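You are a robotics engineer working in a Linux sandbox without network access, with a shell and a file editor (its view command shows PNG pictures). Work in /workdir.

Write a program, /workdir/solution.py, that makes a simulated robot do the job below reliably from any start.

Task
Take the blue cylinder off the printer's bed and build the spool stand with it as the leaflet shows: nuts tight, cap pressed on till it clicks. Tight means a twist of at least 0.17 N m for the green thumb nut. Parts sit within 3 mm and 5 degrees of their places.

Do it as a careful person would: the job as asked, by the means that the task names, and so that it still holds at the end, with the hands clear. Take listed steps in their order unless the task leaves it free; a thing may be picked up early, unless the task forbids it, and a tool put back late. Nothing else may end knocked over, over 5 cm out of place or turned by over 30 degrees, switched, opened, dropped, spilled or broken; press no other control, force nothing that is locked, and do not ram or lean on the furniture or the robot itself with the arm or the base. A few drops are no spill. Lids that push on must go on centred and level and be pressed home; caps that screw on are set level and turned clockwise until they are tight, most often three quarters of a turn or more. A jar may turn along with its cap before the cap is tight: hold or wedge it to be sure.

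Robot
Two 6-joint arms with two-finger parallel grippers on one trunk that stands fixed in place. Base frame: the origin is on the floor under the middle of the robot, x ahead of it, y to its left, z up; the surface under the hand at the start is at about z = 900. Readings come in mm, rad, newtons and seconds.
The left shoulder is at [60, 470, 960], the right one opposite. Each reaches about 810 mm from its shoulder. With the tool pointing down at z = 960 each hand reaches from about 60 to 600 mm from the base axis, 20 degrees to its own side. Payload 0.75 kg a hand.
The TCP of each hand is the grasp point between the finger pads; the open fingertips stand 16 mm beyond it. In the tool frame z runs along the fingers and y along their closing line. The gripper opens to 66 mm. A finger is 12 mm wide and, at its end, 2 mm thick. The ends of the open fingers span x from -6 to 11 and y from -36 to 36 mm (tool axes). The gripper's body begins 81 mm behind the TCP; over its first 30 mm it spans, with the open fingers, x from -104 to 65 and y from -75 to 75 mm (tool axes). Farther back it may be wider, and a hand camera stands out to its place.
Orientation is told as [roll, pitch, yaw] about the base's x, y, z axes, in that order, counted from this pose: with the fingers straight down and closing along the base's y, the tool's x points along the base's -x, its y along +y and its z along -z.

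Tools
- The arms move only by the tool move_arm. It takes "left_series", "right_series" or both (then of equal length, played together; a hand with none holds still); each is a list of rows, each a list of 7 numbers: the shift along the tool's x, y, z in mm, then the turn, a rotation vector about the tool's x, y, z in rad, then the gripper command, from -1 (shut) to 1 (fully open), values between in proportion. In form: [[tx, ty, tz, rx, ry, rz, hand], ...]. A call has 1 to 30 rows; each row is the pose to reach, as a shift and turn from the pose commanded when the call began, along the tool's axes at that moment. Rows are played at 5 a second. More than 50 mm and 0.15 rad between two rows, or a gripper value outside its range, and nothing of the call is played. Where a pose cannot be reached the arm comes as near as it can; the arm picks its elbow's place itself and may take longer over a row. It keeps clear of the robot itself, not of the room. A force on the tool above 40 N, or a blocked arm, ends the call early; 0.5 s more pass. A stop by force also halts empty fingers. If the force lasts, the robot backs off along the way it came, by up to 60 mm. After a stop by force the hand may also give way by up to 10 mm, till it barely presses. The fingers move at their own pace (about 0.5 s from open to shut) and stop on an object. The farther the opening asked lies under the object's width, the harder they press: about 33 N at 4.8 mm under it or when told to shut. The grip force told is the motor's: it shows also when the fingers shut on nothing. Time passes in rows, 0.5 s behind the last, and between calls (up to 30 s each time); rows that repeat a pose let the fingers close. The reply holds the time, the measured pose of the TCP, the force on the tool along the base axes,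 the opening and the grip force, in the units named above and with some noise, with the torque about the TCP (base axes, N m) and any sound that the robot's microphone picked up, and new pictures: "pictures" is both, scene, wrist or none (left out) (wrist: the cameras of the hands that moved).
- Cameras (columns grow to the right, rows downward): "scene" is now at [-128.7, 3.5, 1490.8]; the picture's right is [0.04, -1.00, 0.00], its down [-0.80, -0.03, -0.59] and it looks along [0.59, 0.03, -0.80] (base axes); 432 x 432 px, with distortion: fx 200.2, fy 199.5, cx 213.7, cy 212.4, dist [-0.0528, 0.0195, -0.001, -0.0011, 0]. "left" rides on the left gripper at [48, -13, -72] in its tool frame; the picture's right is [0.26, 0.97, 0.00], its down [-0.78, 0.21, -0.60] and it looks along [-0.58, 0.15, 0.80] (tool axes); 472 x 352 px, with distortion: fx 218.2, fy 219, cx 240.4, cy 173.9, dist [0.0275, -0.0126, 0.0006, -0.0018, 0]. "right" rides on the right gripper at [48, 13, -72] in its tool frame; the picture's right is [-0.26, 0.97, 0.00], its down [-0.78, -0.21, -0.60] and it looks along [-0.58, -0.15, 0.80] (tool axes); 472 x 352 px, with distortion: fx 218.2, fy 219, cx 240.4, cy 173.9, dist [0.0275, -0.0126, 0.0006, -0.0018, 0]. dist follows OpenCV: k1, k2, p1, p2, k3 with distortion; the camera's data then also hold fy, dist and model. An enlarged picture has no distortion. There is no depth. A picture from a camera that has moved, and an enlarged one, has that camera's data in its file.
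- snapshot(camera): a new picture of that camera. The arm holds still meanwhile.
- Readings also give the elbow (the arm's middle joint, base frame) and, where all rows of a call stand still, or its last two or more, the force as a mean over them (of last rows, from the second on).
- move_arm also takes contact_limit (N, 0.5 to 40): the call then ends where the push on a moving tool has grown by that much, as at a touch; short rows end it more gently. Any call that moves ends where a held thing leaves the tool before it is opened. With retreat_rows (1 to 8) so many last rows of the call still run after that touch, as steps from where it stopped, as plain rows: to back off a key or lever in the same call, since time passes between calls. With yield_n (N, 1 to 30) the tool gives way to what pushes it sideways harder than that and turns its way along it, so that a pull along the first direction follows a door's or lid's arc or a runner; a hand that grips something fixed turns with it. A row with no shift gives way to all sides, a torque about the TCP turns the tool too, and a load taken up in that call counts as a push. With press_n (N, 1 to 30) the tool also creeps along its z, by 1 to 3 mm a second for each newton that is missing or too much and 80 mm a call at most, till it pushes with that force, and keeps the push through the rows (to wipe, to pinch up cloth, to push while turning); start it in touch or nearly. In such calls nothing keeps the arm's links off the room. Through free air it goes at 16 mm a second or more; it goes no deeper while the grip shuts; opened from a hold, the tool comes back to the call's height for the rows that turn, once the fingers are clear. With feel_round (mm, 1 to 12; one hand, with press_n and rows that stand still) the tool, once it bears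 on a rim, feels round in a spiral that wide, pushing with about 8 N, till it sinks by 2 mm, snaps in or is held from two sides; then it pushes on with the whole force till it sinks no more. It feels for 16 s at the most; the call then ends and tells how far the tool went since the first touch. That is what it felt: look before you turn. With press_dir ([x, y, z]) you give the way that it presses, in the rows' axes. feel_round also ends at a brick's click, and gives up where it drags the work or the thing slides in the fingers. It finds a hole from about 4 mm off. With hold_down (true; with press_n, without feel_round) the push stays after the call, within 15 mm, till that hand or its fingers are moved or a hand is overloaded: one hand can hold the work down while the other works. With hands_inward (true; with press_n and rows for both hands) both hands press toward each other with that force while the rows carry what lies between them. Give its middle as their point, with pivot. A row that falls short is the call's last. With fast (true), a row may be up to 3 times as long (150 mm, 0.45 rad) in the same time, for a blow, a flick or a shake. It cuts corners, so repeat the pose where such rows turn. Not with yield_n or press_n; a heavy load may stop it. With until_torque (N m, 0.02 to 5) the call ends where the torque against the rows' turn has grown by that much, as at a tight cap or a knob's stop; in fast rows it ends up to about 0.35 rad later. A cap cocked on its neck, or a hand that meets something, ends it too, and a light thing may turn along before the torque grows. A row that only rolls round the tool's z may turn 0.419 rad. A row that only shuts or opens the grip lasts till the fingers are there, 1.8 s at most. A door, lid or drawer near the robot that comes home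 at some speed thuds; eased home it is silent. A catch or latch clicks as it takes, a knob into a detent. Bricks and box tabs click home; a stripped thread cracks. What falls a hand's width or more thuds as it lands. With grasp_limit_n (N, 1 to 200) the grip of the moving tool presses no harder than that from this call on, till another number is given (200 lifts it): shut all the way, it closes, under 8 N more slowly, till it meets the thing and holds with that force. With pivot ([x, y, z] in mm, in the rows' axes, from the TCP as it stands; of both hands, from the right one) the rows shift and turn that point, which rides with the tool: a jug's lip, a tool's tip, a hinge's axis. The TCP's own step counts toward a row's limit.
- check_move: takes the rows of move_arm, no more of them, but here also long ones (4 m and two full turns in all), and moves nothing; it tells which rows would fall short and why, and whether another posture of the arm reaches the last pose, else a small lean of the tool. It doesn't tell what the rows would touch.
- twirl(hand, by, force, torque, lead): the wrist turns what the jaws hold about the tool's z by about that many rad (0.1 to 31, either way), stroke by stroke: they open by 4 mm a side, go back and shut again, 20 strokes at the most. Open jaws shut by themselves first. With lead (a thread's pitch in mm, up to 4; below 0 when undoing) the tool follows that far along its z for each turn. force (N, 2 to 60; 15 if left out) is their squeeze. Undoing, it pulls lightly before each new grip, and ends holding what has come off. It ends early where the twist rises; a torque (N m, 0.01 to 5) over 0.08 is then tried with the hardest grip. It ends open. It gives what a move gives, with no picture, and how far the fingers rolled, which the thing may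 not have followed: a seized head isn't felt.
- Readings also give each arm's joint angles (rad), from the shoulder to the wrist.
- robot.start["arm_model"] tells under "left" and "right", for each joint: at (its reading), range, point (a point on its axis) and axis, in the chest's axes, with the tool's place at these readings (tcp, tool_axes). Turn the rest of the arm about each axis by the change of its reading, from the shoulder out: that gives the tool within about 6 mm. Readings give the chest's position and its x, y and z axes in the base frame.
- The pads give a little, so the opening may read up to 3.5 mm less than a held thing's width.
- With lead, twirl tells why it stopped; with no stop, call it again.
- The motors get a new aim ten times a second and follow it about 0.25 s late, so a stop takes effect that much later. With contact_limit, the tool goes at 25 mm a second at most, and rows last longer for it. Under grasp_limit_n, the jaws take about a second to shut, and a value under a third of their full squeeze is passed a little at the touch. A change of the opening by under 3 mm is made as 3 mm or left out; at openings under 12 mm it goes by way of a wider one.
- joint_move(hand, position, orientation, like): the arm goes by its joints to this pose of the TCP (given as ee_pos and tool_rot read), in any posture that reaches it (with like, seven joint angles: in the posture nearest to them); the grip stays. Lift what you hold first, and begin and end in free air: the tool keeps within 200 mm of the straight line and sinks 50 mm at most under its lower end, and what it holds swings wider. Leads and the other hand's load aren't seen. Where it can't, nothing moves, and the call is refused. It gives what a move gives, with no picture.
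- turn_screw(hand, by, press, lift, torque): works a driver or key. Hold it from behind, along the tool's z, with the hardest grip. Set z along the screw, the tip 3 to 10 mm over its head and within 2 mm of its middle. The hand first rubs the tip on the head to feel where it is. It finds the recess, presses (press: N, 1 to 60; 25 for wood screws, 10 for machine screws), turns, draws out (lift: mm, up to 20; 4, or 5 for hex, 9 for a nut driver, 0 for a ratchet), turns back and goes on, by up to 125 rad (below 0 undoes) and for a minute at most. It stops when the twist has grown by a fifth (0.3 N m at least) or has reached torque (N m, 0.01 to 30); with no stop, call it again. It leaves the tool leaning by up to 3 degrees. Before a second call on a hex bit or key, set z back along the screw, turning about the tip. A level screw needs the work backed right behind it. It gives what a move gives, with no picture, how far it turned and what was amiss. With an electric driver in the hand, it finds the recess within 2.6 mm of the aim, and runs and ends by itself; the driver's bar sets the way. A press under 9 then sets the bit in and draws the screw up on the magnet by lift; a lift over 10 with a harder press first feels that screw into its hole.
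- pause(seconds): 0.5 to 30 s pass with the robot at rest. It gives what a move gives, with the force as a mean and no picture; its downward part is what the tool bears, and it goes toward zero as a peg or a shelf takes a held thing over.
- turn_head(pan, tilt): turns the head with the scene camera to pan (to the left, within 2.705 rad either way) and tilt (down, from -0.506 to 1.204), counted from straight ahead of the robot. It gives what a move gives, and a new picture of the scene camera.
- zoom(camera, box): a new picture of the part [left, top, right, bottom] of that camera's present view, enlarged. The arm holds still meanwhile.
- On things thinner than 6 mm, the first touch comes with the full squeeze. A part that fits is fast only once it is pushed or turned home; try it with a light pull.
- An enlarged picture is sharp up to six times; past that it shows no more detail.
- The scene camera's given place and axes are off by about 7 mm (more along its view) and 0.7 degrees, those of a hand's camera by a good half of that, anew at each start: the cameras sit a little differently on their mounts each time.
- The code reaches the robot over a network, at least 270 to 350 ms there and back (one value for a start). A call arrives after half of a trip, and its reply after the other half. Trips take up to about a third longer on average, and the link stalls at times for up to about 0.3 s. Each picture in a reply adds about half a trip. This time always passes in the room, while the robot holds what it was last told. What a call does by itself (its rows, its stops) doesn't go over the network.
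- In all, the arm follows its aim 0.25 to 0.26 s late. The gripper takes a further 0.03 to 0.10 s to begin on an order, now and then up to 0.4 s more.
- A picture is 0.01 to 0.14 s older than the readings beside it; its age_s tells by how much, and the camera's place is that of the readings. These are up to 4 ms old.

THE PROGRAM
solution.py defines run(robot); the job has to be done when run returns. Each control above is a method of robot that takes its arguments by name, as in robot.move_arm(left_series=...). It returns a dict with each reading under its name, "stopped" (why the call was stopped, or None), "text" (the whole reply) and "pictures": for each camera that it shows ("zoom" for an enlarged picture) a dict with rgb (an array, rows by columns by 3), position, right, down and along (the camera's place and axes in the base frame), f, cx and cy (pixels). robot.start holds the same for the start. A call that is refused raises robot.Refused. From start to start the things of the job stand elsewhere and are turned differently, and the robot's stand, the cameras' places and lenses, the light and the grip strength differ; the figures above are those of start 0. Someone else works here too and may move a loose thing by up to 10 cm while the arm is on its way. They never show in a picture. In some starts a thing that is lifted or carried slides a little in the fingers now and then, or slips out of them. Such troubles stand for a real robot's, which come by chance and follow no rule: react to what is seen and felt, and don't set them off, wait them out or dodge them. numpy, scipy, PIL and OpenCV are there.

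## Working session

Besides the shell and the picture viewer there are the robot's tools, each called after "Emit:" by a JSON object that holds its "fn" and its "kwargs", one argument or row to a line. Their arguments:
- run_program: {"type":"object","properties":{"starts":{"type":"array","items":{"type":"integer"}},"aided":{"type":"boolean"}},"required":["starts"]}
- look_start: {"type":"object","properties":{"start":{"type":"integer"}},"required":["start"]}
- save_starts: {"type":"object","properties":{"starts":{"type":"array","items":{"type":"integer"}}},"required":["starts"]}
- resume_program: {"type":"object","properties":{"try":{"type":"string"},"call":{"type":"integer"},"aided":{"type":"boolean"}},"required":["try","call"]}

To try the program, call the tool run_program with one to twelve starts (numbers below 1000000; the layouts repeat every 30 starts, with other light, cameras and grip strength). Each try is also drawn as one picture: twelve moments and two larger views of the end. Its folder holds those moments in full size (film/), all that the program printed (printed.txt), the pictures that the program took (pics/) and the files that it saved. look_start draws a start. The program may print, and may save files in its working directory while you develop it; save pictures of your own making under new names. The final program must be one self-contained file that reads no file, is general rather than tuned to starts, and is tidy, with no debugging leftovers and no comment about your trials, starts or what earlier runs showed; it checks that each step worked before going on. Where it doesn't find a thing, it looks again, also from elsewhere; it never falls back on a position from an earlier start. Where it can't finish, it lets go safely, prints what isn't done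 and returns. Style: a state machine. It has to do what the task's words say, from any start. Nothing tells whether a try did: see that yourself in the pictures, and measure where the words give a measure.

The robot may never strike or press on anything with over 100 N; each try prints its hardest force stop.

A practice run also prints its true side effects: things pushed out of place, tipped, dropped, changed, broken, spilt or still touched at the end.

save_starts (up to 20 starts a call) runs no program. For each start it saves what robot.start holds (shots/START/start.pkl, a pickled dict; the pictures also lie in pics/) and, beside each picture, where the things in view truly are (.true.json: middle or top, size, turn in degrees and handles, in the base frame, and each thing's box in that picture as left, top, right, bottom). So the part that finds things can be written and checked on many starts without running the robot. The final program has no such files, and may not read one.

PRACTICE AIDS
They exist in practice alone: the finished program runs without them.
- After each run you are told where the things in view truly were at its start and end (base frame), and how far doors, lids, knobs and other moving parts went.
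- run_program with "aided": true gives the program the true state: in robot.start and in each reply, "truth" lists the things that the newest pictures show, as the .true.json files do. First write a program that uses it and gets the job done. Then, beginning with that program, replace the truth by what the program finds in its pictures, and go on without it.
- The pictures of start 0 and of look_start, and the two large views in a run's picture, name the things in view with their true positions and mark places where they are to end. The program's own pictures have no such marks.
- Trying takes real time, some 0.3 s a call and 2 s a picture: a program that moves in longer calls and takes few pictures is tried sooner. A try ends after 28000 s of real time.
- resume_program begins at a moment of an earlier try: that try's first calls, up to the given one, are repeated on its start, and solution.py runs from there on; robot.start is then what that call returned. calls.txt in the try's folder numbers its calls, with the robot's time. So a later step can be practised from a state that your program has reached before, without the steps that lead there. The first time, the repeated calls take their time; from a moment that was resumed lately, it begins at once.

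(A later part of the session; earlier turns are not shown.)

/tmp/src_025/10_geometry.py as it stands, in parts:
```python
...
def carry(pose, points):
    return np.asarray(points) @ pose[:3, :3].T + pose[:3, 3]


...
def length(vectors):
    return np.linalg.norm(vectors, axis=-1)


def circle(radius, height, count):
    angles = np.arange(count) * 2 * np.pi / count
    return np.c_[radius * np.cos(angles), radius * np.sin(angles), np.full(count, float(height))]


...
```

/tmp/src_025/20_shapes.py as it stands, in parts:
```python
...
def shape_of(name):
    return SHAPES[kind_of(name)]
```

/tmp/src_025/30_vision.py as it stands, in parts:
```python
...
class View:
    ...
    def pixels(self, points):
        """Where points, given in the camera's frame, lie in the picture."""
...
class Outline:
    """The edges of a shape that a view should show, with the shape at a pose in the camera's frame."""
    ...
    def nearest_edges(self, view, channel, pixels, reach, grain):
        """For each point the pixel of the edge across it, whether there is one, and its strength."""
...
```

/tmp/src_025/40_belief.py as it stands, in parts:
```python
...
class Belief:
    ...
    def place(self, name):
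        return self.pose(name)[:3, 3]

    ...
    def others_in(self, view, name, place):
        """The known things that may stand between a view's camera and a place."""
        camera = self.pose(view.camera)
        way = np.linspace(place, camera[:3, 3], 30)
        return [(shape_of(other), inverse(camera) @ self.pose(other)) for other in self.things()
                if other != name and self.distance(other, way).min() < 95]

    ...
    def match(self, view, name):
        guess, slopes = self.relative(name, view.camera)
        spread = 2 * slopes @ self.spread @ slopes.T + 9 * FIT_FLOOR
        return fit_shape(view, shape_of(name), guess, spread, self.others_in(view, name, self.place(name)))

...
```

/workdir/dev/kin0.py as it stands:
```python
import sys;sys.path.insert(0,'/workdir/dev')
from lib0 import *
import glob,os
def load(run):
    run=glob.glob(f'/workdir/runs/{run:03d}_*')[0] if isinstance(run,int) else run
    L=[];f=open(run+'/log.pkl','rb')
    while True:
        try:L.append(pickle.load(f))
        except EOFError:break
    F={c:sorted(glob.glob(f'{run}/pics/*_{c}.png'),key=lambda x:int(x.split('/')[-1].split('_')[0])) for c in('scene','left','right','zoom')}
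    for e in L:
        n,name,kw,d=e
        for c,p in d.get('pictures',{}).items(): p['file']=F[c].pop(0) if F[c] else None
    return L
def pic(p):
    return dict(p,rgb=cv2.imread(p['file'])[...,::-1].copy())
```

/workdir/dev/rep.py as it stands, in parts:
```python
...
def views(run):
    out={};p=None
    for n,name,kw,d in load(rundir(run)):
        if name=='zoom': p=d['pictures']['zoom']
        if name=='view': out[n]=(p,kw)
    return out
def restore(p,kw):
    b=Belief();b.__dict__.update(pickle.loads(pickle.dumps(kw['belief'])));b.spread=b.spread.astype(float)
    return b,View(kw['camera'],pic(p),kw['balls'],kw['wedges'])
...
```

```bash
cd /workdir && cat src/30_vision.py src/40_belief.py; cat dev/rep.py dev/st.py
```

```text
# ---------------------------------------------------------------- pictures

COLOURED = 24


class View:
    """One picture, split into channels that each bring out a kind of part."""

    def __init__(self, camera, picture, balls=np.zeros((0, 4)), wedges=()):
        self.camera, self.rgb = camera, picture["rgb"]
        self.size = np.array(self.rgb.shape[1::-1])
        self.focal = np.array([picture["f"], picture.get("fy", picture["f"])])
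        self.centre = np.array([picture["cx"], picture["cy"]])
        self.distortion = picture.get("dist", np.zeros(5))
        self.balls, self.wedges = balls, wedges
        image = cv2.GaussianBlur(self.rgb.astype(np.float32), (0, 0), 0.7)
        pale = image[(image.min(2) > 0.62 * image.max(2)) & (image.min(2) > 50) & (image.max(2) < 245)]
        if len(pale) > 500:
            image /= np.median(pale / pale.mean(1, keepdims=True), axis=0)
        red, green, blue = image.transpose(2, 0, 1)
        self.channels = {"grey": (red + green + blue) / 3, "red": red - green, "blue": blue - red,
                         "green": green - (red + blue) / 2}

    def pixels(self, points):
        """Where points, given in the camera's frame, lie in the picture."""
        depth = np.maximum(points[..., 2], 1.0)
        x, y = points[..., 0] / depth, points[..., 1] / depth
        k1, k2, p1, p2 = self.distortion[:4]
        square = np.minimum(x * x + y * y, 3)
        bulge = 1 + k1 * square + k2 * square ** 2 + 2 * np.clip(p1 * y + p2 * x, -0.02, 0.02)
        return np.stack([x * bulge + p2 * square, y * bulge + p1 * square], -1) * self.focal + self.centre

    def shows(self, pixels):
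        return ((pixels > 3) & (pixels < self.size - 4)).all(-1)

    def sees(self, points):
        """Which points lie in the picture with none of the robot's balls and wedges in front of them."""
        free = self.shows(self.pixels(points)) & (points[:, 2] > 15)
        shares = np.clip(points @ self.balls[:, :3].T / length(points)[:, None] ** 2, 0, 1)
        free &= (length(shares[..., None] * points[:, None] - self.balls[:, :3]) > self.balls[:, 3]).all(1)
        for faces in self.wedges:
            rates = points @ faces[:, :3].T + 1e-9
            shares = faces[:, 3] / rates
            free &= np.where(rates < 0, shares, 0).max(1) >= np.where(rates > 0, shares, 1).min(1).clip(max=1)
        return free

    def slopes(self, pose, points):
        """How the pixels of a body's points move with each part of its twist."""
        here = self.pixels(carry(pose, points))
        return np.stack([self.pixels(carry(pose @ from_twist(step), points)) - here
                         for step in np.eye(6) * 1e-4], -1) / 1e-4


def sample(image, pixels):
    return cv2.remap(image, pixels.astype(np.float32), None, cv2.INTER_LINEAR, borderMode=cv2.BORDER_REPLICATE)


class Outline:
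    """The edges of a shape that a view should show, with the shape at a pose in the camera's frame."""

    SIGHT_STEPS = np.r_[np.arange(1.5, 16, 1.0), np.arange(16, 170, 2.5)][:, None]

    def __init__(self, view, shape, pose, others):
        eye = inverse(pose)[:3, 3]
        rows = [np.c_[points, np.broadcast_to(along, points.shape), np.broadcast_to(out, points.shape),
                      np.full(len(points), step)]
                for solid in shape.solids for points, along, out, step in solid.outline(eye)]
        rows = np.vstack(rows + [np.zeros((0, 10))])
        self.whole = len(rows)
        rows = rows[view.sees(carry(pose, rows[:, :3]))]
        sight = (eye - rows[:, :3]) / length(eye - rows[:, :3])[:, None]
        rays = (rows[:, :3] + 0.3 * (rows[:, 6:9] + UP * (rows[:, 8:9] >= 0)))[:, None] \
            + sight[:, None] * np.minimum(self.SIGHT_STEPS, length(eye - rows[:, :3])[:, None, None])
        free = np.ones(len(rows), bool)
        for other, where in [(shape, pose)] + others:
            local = carry(inverse(where) @ pose, rays)
            for solid in other.solids:
                free &= ~solid.holds(local).any(1)
        rows = rows[free]
        self.points, self.steps = rows[:, :3], rows[:, 9]
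        self.pixels = view.pixels(carry(pose, self.points))
        along, out = (view.pixels(carry(pose, self.points + 0.1 * rows[:, k:k + 3])) - self.pixels for k in (3, 6))
        self.along = along / np.maximum(length(along), 1e-9)[:, None]
        across = self.along[:, ::-1] * (-1, 1)
        self.across = across * np.sign((across * out).sum(1))[:, None]

    def signed(self, slopes):
        return np.where(self.steps[:, None] == 0, abs(slopes), slopes * self.steps[:, None])

    def best_shift(self, image, spread):
        """The shift in the picture, within about this covariance, that puts most of it on edges."""
        reach = min(3 * np.sqrt(np.linalg.eigvalsh(spread)[1]), 120)
        stride = max(1.5, reach / 30)
        line = np.arange(-np.ceil(reach / stride), np.ceil(reach / stride) + 1) * stride
        shifts = np.stack(np.meshgrid(line, line), -1).reshape(-1, 2)
        image = cv2.GaussianBlur(image, (0, 0), stride * 0.6)
        ahead, behind = (sample(image, (self.pixels + s * self.across)[:, None] + shifts) for s in (stride, -stride))
        score = np.sqrt(np.clip(self.signed(ahead - behind), 0, 50)).mean(0)
        score *= 1 - 0.015 * (shifts @ np.linalg.inv(spread) * shifts).sum(1)
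        return shifts[score.argmax()]

    def nearest_edges(self, view, channel, pixels, reach, grain):
        """For each point the pixel of the edge across it, whether there is one, and its strength."""
        offsets = np.arange(-reach - 1, reach + 1.01, 0.5)

        def steps(image, span):
            ahead, behind = (sum(sample(image, (pixels + k * self.along)[:, None]
                                        + self.across[:, None] * (offsets + shift)[:, None]) for k in (-1, 0, 1))
                             for shift in (span, -span))
            return (ahead - behind) / 3

        slopes = self.signed(steps(view.channels[channel], 0.5))
        if channel == "grey":
            slopes -= self.signed(steps(view.channels[channel], 4)).clip(0) / 8
        else:
            hue = np.clip(self.signed(steps(view.channels[channel], 5 * grain)) / 25, 0, 1)
            slopes = hue * np.hypot(slopes.clip(0), steps(view.channels["grey"], 0.5))
        before, here, after = slopes[:, :-2], slopes[:, 1:-1], slopes[:, 2:]
        peaks = (here >= before) & (here > after) & (here > 2.2)
        score = peaks * np.sqrt(abs(here)) * np.exp(-0.5 * (offsets[1:-1] / reach) ** 2)
        best = np.arange(len(score)), score.argmax(1)
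        fine = 0.25 * (before - after)[best] / np.minimum((before - 2 * here + after)[best], -1e-3)
        found = score[best] > 0
        return pixels + self.across * (found * (offsets[1:-1][best[1]] + fine))[:, None], found, here[best]


@dataclass
class Fit:
    """A shape's pose in the camera's frame, with what the picture alone says about it."""
    pose: np.ndarray
    quality: float = 0.0
    share: float = 0.0
    contrast: float = 0.0
    support: float = 0.0
    information: np.ndarray = None
    pull: np.ndarray = None

    def good(self, bar=0.6):
        return self.quality > bar and self.contrast > 4.5


def fit_shape(view, shape, guess, spread, others=()):
    """Moves a shape from a guess with this covariance until its outline lies on the picture's edges."""
    image, pose, firmness = view.channels[shape.channel], guess, np.linalg.inv(spread)
    outline = Outline(view, shape, pose, list(others))
    if len(outline.points) < 12:
        return Fit(pose)
    middle = outline.points.mean(0, keepdims=True) * (UP if shape.round else 1)
    scale = view.focal[0] / length(carry(pose, middle))[0]
    slopes = view.slopes(pose, middle)[0]
    blur = slopes @ spread @ slopes.T + np.eye(2)
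    if np.trace(blur) > 8:
        pose = pose @ from_twist(spread @ slopes.T @ np.linalg.solve(blur, outline.best_shift(image, blur)))
    grain = np.hypot(0.3, 0.12 * scale)
    reaches = [36, 30, 24, 20] * int(np.trace(blur) > (25 * grain) ** 2) + [16, 10, 6, 4]
    for stage, reach in enumerate(np.ceil(np.array(reaches) * grain)):
        if stage % 2 == 0:
            outline = Outline(view, shape, pose, list(others))
        if len(outline.points) < 12:
            return Fit(pose)
        edges, found, strength = outline.nearest_edges(
            view, shape.channel, view.pixels(carry(pose, outline.points)), reach, grain)
        slopes = np.einsum("nk,nkj->nj", outline.across, view.slopes(pose, outline.points))
        slopes[:, 5] *= not shape.round
        for _ in range(5):
            misses = ((edges - view.pixels(carry(pose, outline.points))) * outline.across).sum(1)
            weights = found / (1 + (3 * misses / reach) ** 2) ** 2 * min(0.3, 16 / len(found)) / grain ** 2
            information, pull = slopes.T @ (slopes * weights[:, None]), slopes.T @ (weights * misses)
            step = np.linalg.solve(information + firmness, pull + firmness @ to_twist(inverse(pose) @ guess))
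            pose = pose @ from_twist(step)
    on_edge = found & (abs(misses) < 2.6 * grain)
    contrast = float(np.median(strength[on_edge])) if on_edge.any() else 0.0
    return Fit(pose, on_edge.mean(), len(found) / outline.whole, contrast, np.where(on_edge, 1, -0.5).sum(),
               information, pull - information @ step)


def candidates(view, camera, shape, level, region, count):
    """Upright poses on a level, within a region (low and high corner), where a shape's marks show best."""
    to_camera, image = inverse(camera), view.channels[shape.channel]
    pad = int(max(abs(points[:, :2]).max() for points in shape.marks)) + 1
    low, size = np.array(region[0], int), (np.array(region[1]) - region[0]).astype(int)
    grid = np.stack(np.meshgrid(*(np.arange(-pad, n + pad) for n in size), indexing="ij"), -1) + low
    flat = (grid @ to_camera[:3, :2].T + to_camera[:3, 3]).astype(np.float32)
    layers = {}

    def shade(point):
        x, y, z = np.round(point + (pad, pad, level)).astype(int)
        if z not in layers:
            pixels = view.pixels(flat + to_camera[:3, 2] * z)
            layers[z] = np.where(view.shows(pixels), sample(image, pixels), np.nan)
        return layers[z][x:x + size[0], y:y + size[1]]

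    score = sum(np.nan_to_num(np.tanh((shade(a) - shade(b)) / 35)) for a, b in zip(*shape.marks)) / len(shape.marks[0])
    for _ in range(count):
        x, y = np.unravel_index(score.argmax(), score.shape)
        if score[x, y] < 0.2:
            return
        score[max(x - 15, 0):x + 16, max(y - 15, 0):y + 16] = 0
        yield best_heading(view, camera, shape, frame((*(low + (x, y)), level)))


def fallen_candidates(view, camera, shape, level, region):
    """For each way in which a shape can lie, the poses within a region that best cover a patch of its colour."""
    _, labels, sizes, middles = cv2.connectedComponentsWithStats(np.uint8(view.channels[shape.channel] > COLOURED))
    patches = [label for label in np.argsort(-sizes[:, 4])[:10] if label and sizes[label, 4] > 60]

    def under(pixel, height):
        ray = camera[:3, :3] @ np.r_[(pixel - view.centre) / view.focal, 1]
        return (camera[:3, 3] + ray * (level + height - camera[2, 3]) / min(ray[2], -1e-3))[:2]

    for label, tilt in itertools.product(patches, shape.tilts):
        rest, patch, found = shape.lying(tilt), labels == label, []
        height = carry(rest, shape.middle)[2]
        place = under(middles[label], height)
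        if (place < region[0]).any() or (place > region[1]).any():
            continue
        for heading in [0] if shape.round and tilt % np.pi == 0 else np.radians(np.arange(0, 360, 10)):
            pose = frame((*place, level)) @ turned(z=heading) @ rest
            pose[:2, 3] += place - under(np.argwhere(cover(view, shape, inverse(camera) @ pose).T).mean(0), height)
            mask = cover(view, shape, inverse(camera) @ pose)
            found.append(((mask & patch).sum() / (mask | patch).sum(), pose))
        yield from (pose for k, (score, pose) in enumerate(found)
                    if score >= max(0.45, found[k - 1][0], found[(k + 1) % len(found)][0]))


def cover(view, shape, pose):
    """The pixels that a shape covers at this pose in the camera's frame."""
    mask = np.zeros(view.rgb.shape[:2], np.uint8)
    for solid in shape.bulk:
        corners = view.pixels(carry(pose, solid.skin())).clip(0, view.size - 1)
        cv2.fillConvexPoly(mask, cv2.convexHull(np.int32(corners.round())), 1)
    return mask > 0


def best_heading(view, camera, shape, pose):
    """The pose, turned by up to a right angle so that the shape's heading marks show best."""
    if not shape.heading_marks:
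        return pose
    poses = [pose @ turned(z=heading) for heading in np.radians(np.arange(-90, 90, 3))]
    strong, weak = (sample(view.channels[shape.channel],
                           np.array([view.pixels(carry(inverse(camera) @ pose, points)) for pose in poses]))
                    for points in shape.heading_marks)
    return poses[np.tanh((strong - weak) / 60).sum(1).argmax()]


def rib_angle(view, pose):
    """How the ribs of a nut at this pose in the camera's frame are turned, up to a whole rib."""
    out, eye = circle(1, 0, 360), inverse(pose)[:3, 3]
    facing, wave = (out[:, :2] @ eye[:2] / length(eye[:2]) - 0.5).clip(0), 0
    for height in (7, 9, 11):
        points = carry(pose, 12.1 * out + height * UP)
        weights = facing * view.sees(points) + 1e-9
        shades = np.log(sample(view.channels["grey"], view.pixels(points)[None])[0] + 5)
        wave += np.fft.rfft((shades - np.average(shades, weights=weights)) * weights)[RIB_COUNT]
    return -np.angle(wave) / RIB_COUNT


# ---------------------------------------------------------------- what is where

RESTING = np.array([8, 8, 0.2, 0.002, 0.002, 0.08])
ASTRAY = np.array([8, 8, 2.5, 0.07, 0.07, 0.3])
LEANING = circle(0.26, 0, 7)
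JOINT_ERROR = (0.02, 0.008, 0.012, 0.05, 0.05, 0.06)
WOBBLE = np.array([0.4, 0.4, 0.5, 0.003, 0.003, 0.003])
FIT_FLOOR = np.diag(np.square([0.1, 0.1, 0.1, 0.002, 0.002, 0.002]))


class Belief:
    """A Kalman filter over a tree of poses: hands, cameras and things, and the joints' zero errors."""

    def __init__(self):
        self.parent, self.local, self.slot = {}, {}, {}
        self.spread = np.zeros((0, 0))
        self.read = {}
        self.zero = {side: np.zeros(6) for side in SIDES}
        for side in SIDES:
            self.reset(side + " joints", JOINT_ERROR)
            self.put(side, None, np.eye(4), WOBBLE)
            self.put(side + " camera", side, camera_mount(side), (3, 3, 4, 0.006, 0.006, 0.006))

    def reset(self, name, sigma):
        if name not in self.slot:
            self.slot[name] = slice(len(self.spread), len(self.spread) + 6)
            self.spread = np.pad(self.spread, (0, 6))
        self.spread[self.slot[name]] = self.spread[:, self.slot[name]] = 0
        self.loosen(name, sigma)

    def loosen(self, name, sigma):
        """Adds doubt about a pose; that of a thing is given in level axes, however the thing lies."""
        axes = np.kron(np.eye(2), self.pose(name)[:3, :3]) if name in self.things() else np.eye(6)
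        self.spread[self.slot[name], self.slot[name]] += axes.T @ np.diag(np.square(sigma)) @ axes

    def put(self, name, parent, local, sigma):
        self.parent[name], self.local[name] = parent, local
        self.reset(name, sigma)

    def forget(self, name):
        self.parent.pop(name, None)
        self.local.pop(name, None)

    def things(self):
        return [name for name in self.local if kind_of(name) in SHAPES]

    def joints(self, side):
        return self.read[side] + self.zero[side]

    def arm_moved(self, side, reading):
        """Takes a new reading of the joints; what was known of the hand's wobble fades with the way."""
        keep = np.exp(-length(reading - self.read.get(side, reading)) / 0.5)
        self.read[side] = reading
        self.local[side] = blend(np.eye(4), self.local[side], keep)
        self.spread[self.slot[side]] *= keep
        self.spread[:, self.slot[side]] *= keep
        self.loosen(side, WOBBLE * np.sqrt(1 - keep ** 2))

    def pose(self, name):
        if name is None:
            return np.eye(4)
        above = tool_at(name, self.joints(name)) if name in SIDES else self.pose(self.parent[name])
        return above @ self.local[name]

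    def place(self, name):
        return self.pose(name)[:3, 3]

    def sensitivity(self, name):
        if name is None:
            return np.zeros((6, len(self.spread)))
        rows = self.sensitivity(self.parent[name])
        rows[:, self.slot[name]] = adjoint(self.pose(name))
        if name in SIDES:
            rows[:, self.slot[name + " joints"]] = joint_twists(name, self.joints(name))
        return rows

    def relative(self, name, other):
        """A pose in another's frame, and how its twist depends on the filter's errors."""
        pose = self.pose(name)
        slopes = adjoint(inverse(pose)) @ (self.sensitivity(name) - self.sensitivity(other))
        return inverse(self.pose(other)) @ pose, slopes

    def attach(self, name, parent):
        self.local[name], slopes = self.relative(name, parent)
        self.parent[name] = parent
        change = np.eye(len(self.spread))
        change[self.slot[name]] = slopes
        self.spread = change @ self.spread @ change.T

    def correct(self, slopes, misses, noise, gate=np.inf):
        """The Kalman update; it is left out where the misses are beyond the gate."""
        weight = np.linalg.inv(slopes @ self.spread @ slopes.T + noise)
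        if misses @ weight @ misses > gate:
            return False
        gain = self.spread @ slopes.T @ weight
        change = gain @ misses
        self.spread = self.spread - gain @ slopes @ self.spread
        self.spread = (self.spread + self.spread.T) / 2
        for name in self.local:
            self.local[name] = self.local[name] @ from_twist(change[self.slot[name]])
        for side in SIDES:
            self.zero[side] += change[self.slot[side + " joints"]]
        return True

    def others_in(self, view, name, place):
        """The known things that may stand between a view's camera and a place."""
        camera = self.pose(view.camera)
        way = np.linspace(place, camera[:3, 3], 30)
        return [(shape_of(other), inverse(camera) @ self.pose(other)) for other in self.things()
                if other != name and self.distance(other, way).min() < 95]

    def distance(self, name, points):
        local = carry(inverse(self.pose(name)), points)
        return np.min([solid.distance(local) for solid in shape_of(name).bulk], axis=0)

    def match(self, view, name):
        guess, slopes = self.relative(name, view.camera)
        spread = 2 * slopes @ self.spread @ slopes.T + 9 * FIT_FLOOR
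        return fit_shape(view, shape_of(name), guess, spread, self.others_in(view, name, self.place(name)))

    def accept(self, view, name, fit):
        """Learns from a fit, if it is a good one and agrees with what is known."""
        on_stud = kind_of(name) == "nut" and self.parent[name] == "base"
        if not fit.good(0.42 if on_stud else 0.6):
            return False
        guess, slopes = self.relative(name, view.camera)
        values, vectors = np.linalg.eigh(fit.information)
        vectors, roots = vectors[:, values > 1e-4].T, np.sqrt(values[values > 1e-4])
        whiten = roots[:, None] * vectors
        misses = whiten @ to_twist(inverse(guess) @ fit.pose) + vectors @ fit.pull / roots
        return self.correct(whiten @ slopes, misses, np.eye(len(roots)) + whiten @ FIT_FLOOR @ whiten.T, gate=40)

    def see(self, views, name, doubt=None):
        """How many views show a thing where it is expected or, if more of them agree on that, within a wider doubt."""
        doubter = copy.deepcopy(self)
        seen = sum(self.accept(view, name, self.match(view, name)) for view in views)
        if seen < len(views) and doubt is not None:
            doubter.loosen(name, doubt)
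            if (agreeing := doubter.see(views, name)) > seen:
                vars(self).update(vars(doubter))
                return agreeing
        return seen

    def pin(self, name, guide, seat, sigma):
        """Learns that a thing sits upright in a seat that is known from its guide."""
        pose, slopes = self.pose(name), self.relative(name, guide)[1]
        misses = to_twist(inverse(pose) @ frame(seat[:3, 3]) @ turned(z=bearing_of(pose[:, 0])))
        self.correct(slopes[:5], misses[:5], np.diag(np.square(sigma)))

    def taken(self, view, name, pose):
        """Whether another known thing fills the place of a pose, or one of the same kind is in line with it."""
        eye, middle = self.place(view.camera), carry(pose, shape_of(name).middle)
        sight = (middle - eye) / length(middle - eye)
        return any(self.distance(other, middle) < 0 or kind_of(other) == kind_of(name)
                   and length(np.cross(carry(self.pose(other), shape_of(name).middle) - eye, sight)) < 16
                   for other in self.things() if other != name and other != "printer")

    def grounded(self, view, shape, pose, level):
        """A pose, moved along the line of sight until the shape rests on a level or on the base's plate."""
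        sight, lowest = self.place(view.camera) - pose[:3, 3], carry(pose, shape.rims)[:, 2].min()
        lower, higher = (frame(sight * (level + height - lowest) / sight[2]) @ pose for height in (0, PLATE_TOP))
        on_plate = "base" in self.local and self.distance("base", (*higher[:2, 3], TABLE_Z + PLATE_TOP / 2)) < 0
        return higher if on_plate else lower

    def adopt(self, name, guesses, sigma):
        """Puts a thing at that guess (view, pose) where most of its outline is borne out; gives the view or None."""
        found = []
        for view, pose in guesses:
            if not self.taken(view, name, pose):
                self.put(name, None, pose, sigma * (0.3, 0.3, 1, 1, 1, 0.3))
                fit = fit_shape(view, shape_of(name), inverse(self.pose(view.camera)) @ pose,
                                self.spread[self.slot[name], self.slot[name]] + 100 * FIT_FLOOR,
                                self.others_in(view, name, pose[:3, 3]))
                if fit.good() and fit.share > 0.4:
                    found.append((fit.support * min(fit.contrast, 15) ** 0.3, view, pose, fit))
        for _, view, pose, fit in sorted(found, key=lambda entry: -entry[0]):
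            self.put(name, None, pose, sigma * (4, 4, 1, 1, 1, 4))
            if self.accept(view, name, fit):
                return view
        self.forget(name)
        return None

    def discover(self, views, name, region, level=TABLE_Z, astray=False):
        """Whether a thing is found standing in a region or, if it has gone astray, lying or leaning there."""
        shape, hints = shape_of(name), [(view, self.pose(name)) for view in views if name in self.local]
        self.forget(name)

        def guesses(source, *options):
            return [(view, pose) for view in views
                    for pose in source(view, self.pose(view.camera), shape, level, region, *options)]

        upright = guesses(candidates, 4)
        if not astray:
            return bool(self.adopt(name, upright, RESTING))
        top = frame(UP * shape.skin[:, 2].max())
        leaning = ((view, pose @ top @ turned(*lean) @ inverse(top)) for view, pose in upright for lean in LEANING)
        for batch in (hints + upright + guesses(fallen_candidates), leaning):
            batch = [(view, self.grounded(view, shape, pose, level)) for view, pose in batch]
            if best := self.adopt(name, batch, ASTRAY):
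                self.local[name] = self.grounded(best, shape, self.pose(name), level)
                return True
        return False


"""python3 rep.py RUN call[:name,name] ... -> /tmp/m.png ; prior in magenta, fit in cyan"""
from core import *
def rundir(r): return r if r.startswith('/') else glob.glob(f'/workdir/runs/{int(r.split("_")[0]):03d}_start'+(r.split('_')[1] if '_' in r else '*'))[0]
def views(run):
    out={};p=None
    for n,name,kw,d in load(rundir(run)):
        if name=='zoom': p=d['pictures']['zoom']
        if name=='view': out[n]=(p,kw)
    return out
def restore(p,kw):
    b=Belief();b.__dict__.update(pickle.loads(pickle.dumps(kw['belief'])));b.spread=b.spread.astype(float)
    return b,View(kw['camera'],pic(p),kw['balls'],kw['wedges'])
def dots(im,v,b,n,pose,col,sc):
    o=Outline(v,shape_of(n),pose,b.others_in(v,n,b.place(n)))
    for x,y in ((o.pixels+.5)*sc-.5).round().astype(int): im[y:y+1+(sc>1),x:x+1+(sc>1)]=col
if __name__=='__main__':
    import os
    sc=float(os.environ.get('SC',1.3));V=views(sys.argv[1]);ims=[]
    for a in sys.argv[2:]:
        n,*names=a.split(':');b,v=restore(*V[int(n)])
        im=cv2.resize(v.rgb[...,::-1],None,fx=sc,fy=sc,interpolation=cv2.INTER_CUBIC)
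        for m in (names[0].replace('_',' ').split(',') if names else []):
            dots(im,v,b,m,b.relative(m,v.camera)[0],(255,0,255),sc)
            f=b.match(v,m);dots(im,v,b,m,f.pose,(255,255,0),sc)
            print(n,m,b.accept(v,m,f),round(f.quality,2),round(f.share,2),round(f.contrast,1),b.place(m))
        cv2.putText(im,n,(2,14),0,.5,(0,255,255));ims.append(im)
    mont(ims,'/tmp/m.png',min(len(ims),int(os.environ.get('COLS',2))))
from rep import *
class FakeRobot:
    class Refused(Exception): pass
def job_at(run,n,k=0):
    d=[kw for m,name,kw,_ in load(rundir(run)) if name=='state' and m==n][k]
    r=FakeRobot();r.start=dict(d['reply'],pictures={k:dict(p,rgb=np.zeros((432,432,3) if k=='scene' else (352,472,3),np.uint8)) for k,p in d['lenses'].items()})
    j=Job(r);vars(j.belief).update(d['belief']);vars(j).update(d['plain'])
    for s,v in zip(j.steps,d['steps']): vars(s).update({k:v[k] for k in('part','placed','done')})
    for k,v in d['arms'].items(): vars(j.arms[k]).update(v)
    j.step,j.arm,j.plan,j.uncalibrated=j.steps[d['step']],j.arms[d['arm']],d['plan'] and Plan(**d['plan']),[j.arms[k] for k in d['unc']]
    return j
```

```bash
cd /workdir/dev && cat zz.py && python3 zz.py 25_72:63,64,69,70,72,73
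```

```text
"""python3 zz.py RUN:call ... -> /tmp/m.png"""
import sys,cv2,numpy as np,os
from kin0 import load
ims=[];C={};W=int(os.environ.get('W',400))
for a in sys.argv[1:]:
    r,cs=a.split(':');run='/workdir/runs/%03d_start%s'%(int(r.split('_')[0]),r.split('_')[1])
    L=C.setdefault(run,None) or load(run);C[run]=L
    for c in map(int,cs.split(',')):
        e=[e for e in L if e[0]==c and e[1]=='zoom'][0]
        im=cv2.imread(e[3]['pictures']['zoom']['file'])
        im=cv2.resize(im,(W,int(W*im.shape[0]/im.shape[1])),interpolation=cv2.INTER_AREA)
        cv2.putText(im,f'{r}:{c}',(5,16),0,.5,(0,255,255),1);ims.append(im)
h=max(i.shape[0] for i in ims);ims=[np.pad(i,((0,h-i.shape[0]),(0,0),(0,0))) for i in ims]
cols=min(len(ims),int(os.environ.get('COLS',3)))
while len(ims)%cols: ims.append(ims[0]*0)
cv2.imwrite('/tmp/m.png',np.vstack([np.hstack(ims[i:i+cols]) for i in range(0,len(ims),cols)]))
```

View /tmp/m.png

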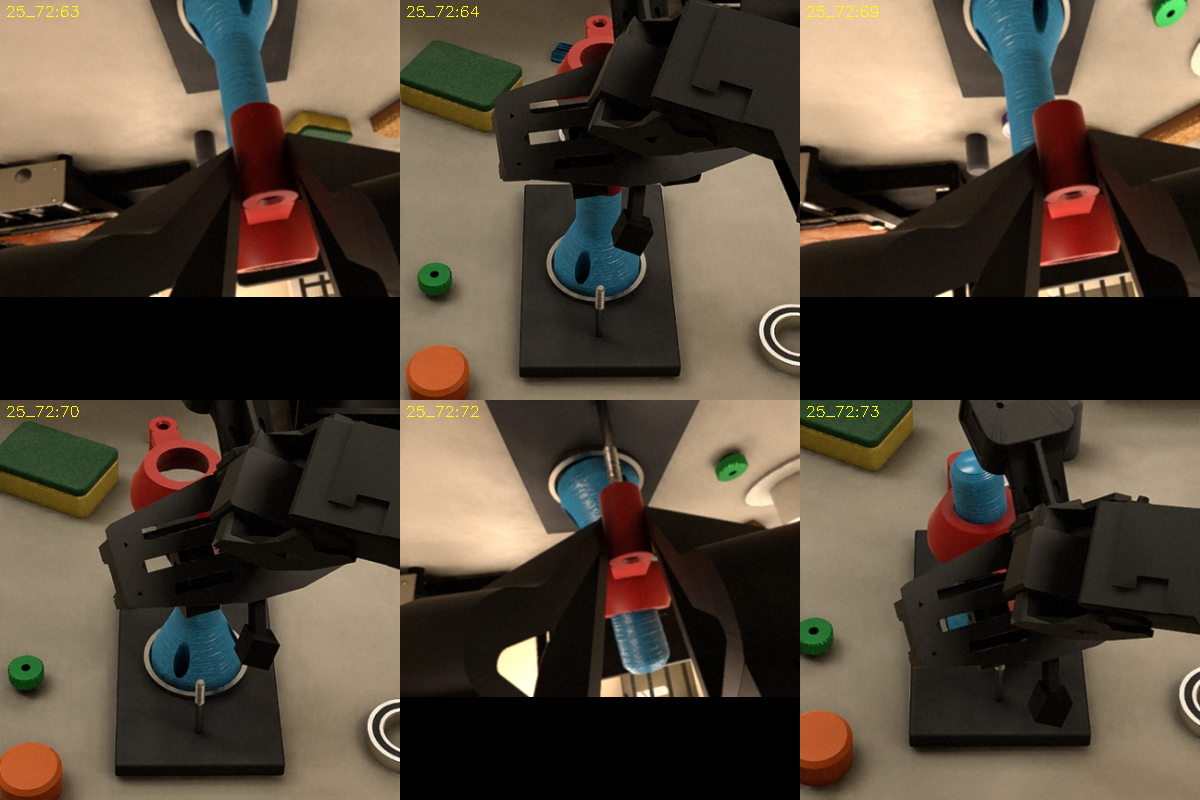

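```bash
cd /workdir/dev && cat > repx.py <<'EOF'
"""python3 repx.py RUN call:name ... -> /tmp/m.png ; outline at prior pose: green on edge, red off edge"""
from rep import *
import os
sc=float(os.environ.get('SC',2.2));ims=[];C={}
for a in sys.argv[1:]:
    run,n,m=a.split(':');m=m.replace('_',' ')
    V=C.get(run) or C.setdefault(run,views(run))
    b,v=restore(*V[int(n)])
    f=b.match(v,m)
    o=Outline(v,shape_of(m),f.pose,b.others_in(v,m,b.place(m)))
    mid=o.points.mean(0,keepdims=True);grain=np.hypot(.3,.12*v.focal[0]/length(carry(f.pose,mid))[0])
    e,found,st=o.nearest_edges(v,shape_of(m).channel,o.pixels,np.ceil(4*grain),grain)
    ok=found&(length(e-o.pixels)<2.6*grain)
    lo=np.maximum(o.pixels.min(0)-30,0).astype(int);hi=np.minimum(o.pixels.max(0)+30,v.size).astype(int)
    s=520/(hi-lo)[1]
    im=cv2.resize(np.clip(255*(v.rgb[lo[1]:hi[1],lo[0]:hi[0],::-1]/255.)**.7,0,255).astype(np.uint8),None,fx=s,fy=s,interpolation=cv2.INTER_CUBIC)
    for p,k in zip(o.pixels,ok): cv2.circle(im,tuple(((p-lo+.5)*s).round().astype(int)),2,(0,255,0) if k else (255,0,255),-1)
    print(a,round(f.quality,2),round(f.share,2),len(ok),round(grain,2))
    cv2.putText(im,a,(2,14),0,.5,(0,255,255));ims.append(im[:520])
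h=max(i.shape[0] for i in ims)
cv2.imwrite('/tmp/m.png',np.hstack([np.pad(i,((0,h-i.shape[0]),(0,0),(0,0))) for i in ims]))
EOF
python3 repx.py 25_72:61:clamp 25_72:63:clamp 25_72:130:clamp; sed -n 1,212p ../src/20_shapes.py | grep -n -i -A12 "clamp\|def outline" | head -120; grep -n -B1 -A14 "def finger_faces" ../src/10_geometry.py
```

```text
25_72:61:clamp 0.67 0.25 104 0.54
25_72:63:clamp 0.57 0.25 101 0.46
25_72:130:clamp 0.56 0.22 89 0.43
22:    def outline(self, eye):
23-        eye = eye - self.origin
24-        for i, (radius, height) in enumerate(self.profile):
25-            before, after, run = self.normals[i - 1], self.normals[i], self.runs[i]
26-            if radius > 0 and i not in self.skip and before[0] * after[1] > before[1] * after[0]:
27-                out = circle(1, 0, int(20 + 2.2 * radius))
28-                points = out * radius + UP * height
29-                faces = [((eye - points) * (out * n[0] + UP * n[1])).sum(1) > 0 for n in (before, after)]
30-                points, out = points[faces[0] != faces[1]], out[faces[0] != faces[1]]
31-                mean = (before + after) / length(before + after)
32-                yield points + self.origin, np.cross(UP, out), out * mean[0] + UP * mean[1], self.step
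33-            if radius > 0 and after[0] > 0.1:
34-                cosine = (radius - (eye[2] - height) * after[1] / after[0]) / max(length(eye[:2]), 1e-6)
--
61:    def outline(self, eye):
62-        axes = self.pose[:3, :3].T
63-        for a, i, j in itertools.product(range(3), (0, 1), (0, 1)) if self.step is not None else ():
64-            b, c = (a + 1) % 3, (a + 2) % 3
65-            along = np.arange(self.ends[0, a] + 2, self.ends[1, a] - 1.5, 3.5)
66-            points = np.zeros((len(along), 3))
67-            points[:, a], points[:, b], points[:, c] = along, self.ends[i, b], self.ends[j, c]
68-            points = carry(self.pose, points)
69-            one, other = axes[b] * (2 * i - 1), axes[c] * (2 * j - 1)
70-            rim = ((eye - points) @ one > 0) != ((eye - points) @ other > 0)
71-            yield points[rim], axes[a], (one + other) / np.sqrt(2), self.step
72-
73-
--
85:    def outline(self, eye):
86-        sight = eye - self.points
87-        seen = sight @ self.axis > 0.12 * length(sight)
88-        yield self.points[seen], np.cross(self.axis, self.out[seen]), self.out[seen], self.step
89-
90-
91-class Drum:
92-    """A plain cylinder to keep clear of."""
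93-
94-    def __init__(self, radius, low, high, x=0.0):
95-        self.radius, self.low, self.high, self.x = radius, low, high, x
96-
97-    def distance(self, points):
--
144:CLAMP_SPINE = np.array([(x * sign, 0, 31) for x in (40, 46, 52, 68) for sign in (-1, 1)] * 2, float)
145-SHAFT_SPINE = np.array([(0, 0, z) for z in range(55, 130, 10)] * 2, float)
146-ACROSS = np.repeat([(0, 1.0, 0), (0, -1.0, 0)], 8, axis=0)
147-UNDERSIDE = turned(x=np.pi)
148-SHEET = frame((0, 0, 3)) @ turned(y=-1.06)
149-PANEL = SHEET @ frame((46.5, 0, 0))
150-LABEL = np.array([(0, y, 386) for y in (-125, -110, -90, 90, 110, 125)], float)
151-
152-SHAPES = {
153-    "base": Shape(
154-        "grey", [Block((-89.7, -54.5, 2.3), (89.7, 54.5, 12.9), 1), Rim(33, 18.6, 1), Rim(36.7, 18.6, -1)]
155-        + [Lathe([(0, 36), (2.85, 36), (2.85, 61.6), (1.5, 63), (0, 63)], x, 0, (1,)) for x in (-STUD_X, STUD_X)],
156-        [Block((-90, -55, 0), (90, 55, PLATE_TOP)), Drum(37, 0, 19)]
--
165:    "clamp": Shape(
166-        "red", [Lathe([(29, 22.7), (31.1, 22.7), (31.1, 33.6), (23.2, 50), (16, 50), (16, 48)]),
167-                Block((29, -8.9, 24.3), (55, 8.9, 31.8)), Block((-55, -8.9, 24.3), (-29, 8.9, 31.8))]
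168-        + [Lathe([(0, 0), (9.2, 0), (9.2, 31.5), (8.5, 32.2), (0, 32.2)], x) for x in (-STUD_X, STUD_X)],
169-        [Drum(31, 23, 40), Drum(26, 40, 50)] + [Drum(9.5, 0, POST_HEIGHT, x) for x in (-62, 62)]
170-        + [Drum(10, 25, POST_HEIGHT, x) for x in (-49, -37, 37, 49)],
171-        ring_marks(((19.5, 50), (54, 35)), ((26, 42), (54, 35))),
172:        (CLAMP_SPINE, CLAMP_SPINE + 28 * ACROSS), tilts=(0, 0.81)),
173-    "nut": Shape(
174-        "green", [Lathe([(0, 0), (7.8, 0), (7.8, 4.6), (11.5, 4.6), (12.3, 5.4), (12.3, 13.1), (10.4, 15), (0, 15)]),
175-                  Rim(3.3, 15, 1), Rim(4.5, 0, 1, UNDERSIDE), Rim(3.3, -1.2, 1, UNDERSIDE)],
176-        [Drum(12.5, 0, 15)], ring_marks(((8, 15), (24, 8))), tilts=(0, 0.88, ON_SIDE, np.pi)),
177-    "bearing": Shape(
178-        "grey", [Lathe([(16.5, 0), (27.3, 0), (27.3, 12), (16.5, 12)], step=0, skip=range(4)),
179-                 Rim(16.7, 12, 0), Rim(19.5, 12, -1), Rim(24.3, 12, 1), Rim(27.2, 12, 0)],
180-        [Drum(27.5, 0, 12)], ring_marks(((18, 12), (21.9, 12)), ((25.9, 12), (21.9, 12)))),
181-    "platter": Shape(
182-        "grey", [Lathe([(16.2, 0), (50, 0), (50, 4), (25, 4), (25, 52), (16.2, 52)], step=0, skip=range(6)),
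183-                 Rim(16.2, 52, 1), Rim(24.7, 52, -1), Rim(50, 4, -1)],
184-        [Drum(50, 0, 4), Drum(25, 4, 52)],
168-
169:def finger_faces(opening):
170-    """For each finger the planes (normal, offset) that bound it, in the tool's frame."""
171-    half = opening / 2
172-    faces = np.array([(0, 0, 1, FINGERTIP + 1.5), (1, 0, 0.235, 15), (-1, 0, 0.295, 12.5),
173-                      (0, -1, 0, -half), (0, 1, 0.29, half + 9.5), (0, 0, -1, 75)])
174-    return faces, faces * (1, -1, 1, 1)
175-
176-
177-def body_balls(side, q, opening):
178-    """Balls (x, y, z, radius) that cover the fingers first, then the hand and the arm."""
179-    _, shoulder, elbow, forearm, _, tool = link_frames(side, q)
180-    finger = FINGER_BALLS + (0, opening / 2, 0, 0)
181-    hand = np.vstack([finger, finger * (1, -1, 1, 1), PALM_BALLS])
182-    return np.vstack([
183-        np.c_[carry(tool, hand[:, :3]), hand[:, 3]],
```

View /tmp/m.png

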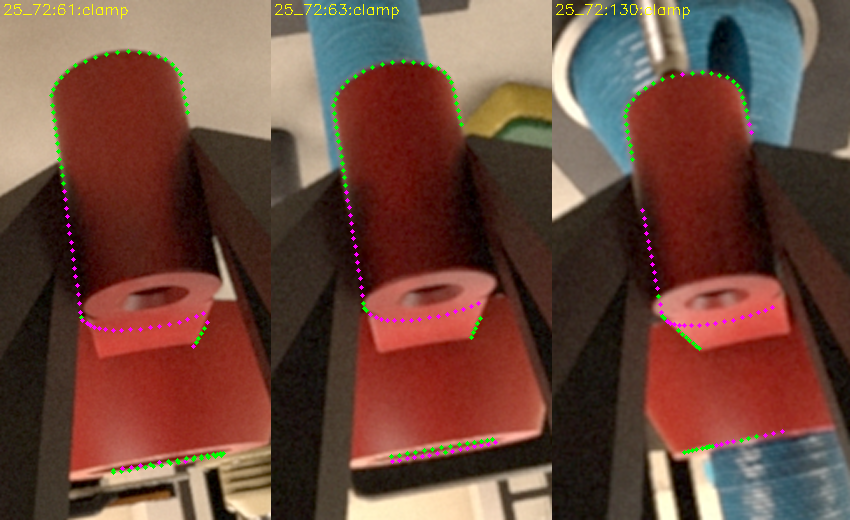

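```bash
cd /workdir
python3 - <<'EOF'
import glob,re,collections
rows=collections.defaultdict(list)
for f in sorted(glob.glob('runs/02[2345]_start*/trace.txt')):
    st='';ph=0;cur=collections.OrderedDict()
    for l in open(f):
        m=re.match(r'\s*(\d+)\s+\S+ STATE (\w+) (\w+)',l)
        if m: st=m[2]+' '+m[3]; continue
        m=re.match(r'\s*(\d+).*go \w \[\s*\S+\s+\S+\s+(\S+?)\s*\]',l)
        if m: z=float(m[2])
        m=re.match(r'\s*(\d+)\s+\S+\s+see (\w) cylinder (ok|NO) q(\S+) s(\S+)',l)
        if m and st.split()[1]!='cylinder':
            key=(st if st!='fit clamp' else st+(' top' if z>1030 else ' low'),int(m[1]))
            cur.setdefault(key,[]).append((m[2],m[3],float(m[4]),float(m[5])))
    for (k,n),v in cur.items(): rows[k].append((f[5:16],n,v))
for k,v in rows.items():
    bad=[x for x in v if not any(e[1]=='ok' for e in x[2])]
    print(k,len(v),'unseen',len(bad),[(b[0],b[1]) for b in bad if '72' not in b[0]][:8])
EOF
```

```text
fit clamp top 71 unseen 3 []
fit clamp low 52 unseen 6 [('022_start11', 90)]
check clamp 50 unseen 4 [('022_start11', 105)]
fit first 99 unseen 13 [('022_start11', 157), ('022_start17', 98), ('022_start17', 102), ('022_start19', 93), ('024_start17', 98), ('024_start17', 102), ('025_start17', 101), ('025_start41', 93)]
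check first 59 unseen 6 [('023_start8/', 148), ('024_start17', 112), ('024_start42', 182), ('025_start17', 107), ('025_start41', 105)]
fit second 94 unseen 18 [('022_start11', 262), ('022_start11', 268), ('022_start17', 200), ('022_start4/', 199), ('023_start20', 175), ('023_start25', 160), ('023_start29', 172), ('024_start17', 202)]
check second 50 unseen 7 [('022_start11', 275), ('022_start4/', 209), ('023_start8/', 203), ('024_start42', 378), ('024_start50', 206), ('025_start41', 206)]
fit bearing 45 unseen 8 [('022_start11', 350), ('022_start4/', 287), ('023_start20', 213), ('023_start29', 234), ('024_start44', 290), ('025_start36', 310), ('025_start50', 302)]
check bearing 46 unseen 2 [('024_start17', 314)]
fit platter 48 unseen 16 [('022_start15', 314), ('022_start16', 302), ('022_start19', 326), ('022_start22', 332), ('022_start4/', 311), ('022_start6/', 364), ('023_start0/', 276), ('023_start20', 256)]
check platter 46 unseen 3 [('022_start17', 321), ('025_start17', 365)]
fit cap 52 unseen 2 []
check cap 42 unseen 28 [('022_start11', 406), ('022_start15', 351), ('022_start16', 336), ('022_start17', 339), ('022_start22', 365), ('022_start24', 361), ('022_start4/', 346), ('022_start6/', 394)]
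press cap 164 unseen 164 [('022_start11', 408), ('022_start11', 412), ('022_start11', 414), ('022_start15', 353), ('022_start15', 356), ('022_start15', 358), ('022_start16', 338), ('022_start16', 341)]
inspect cap 40 unseen 40 [('022_start11', 418), ('022_start15', 362), ('022_start16', 347), ('022_start17', 348), ('022_start18', 377), ('022_start19', 377), ('022_start2/', 384), ('022_start22', 376)]
```

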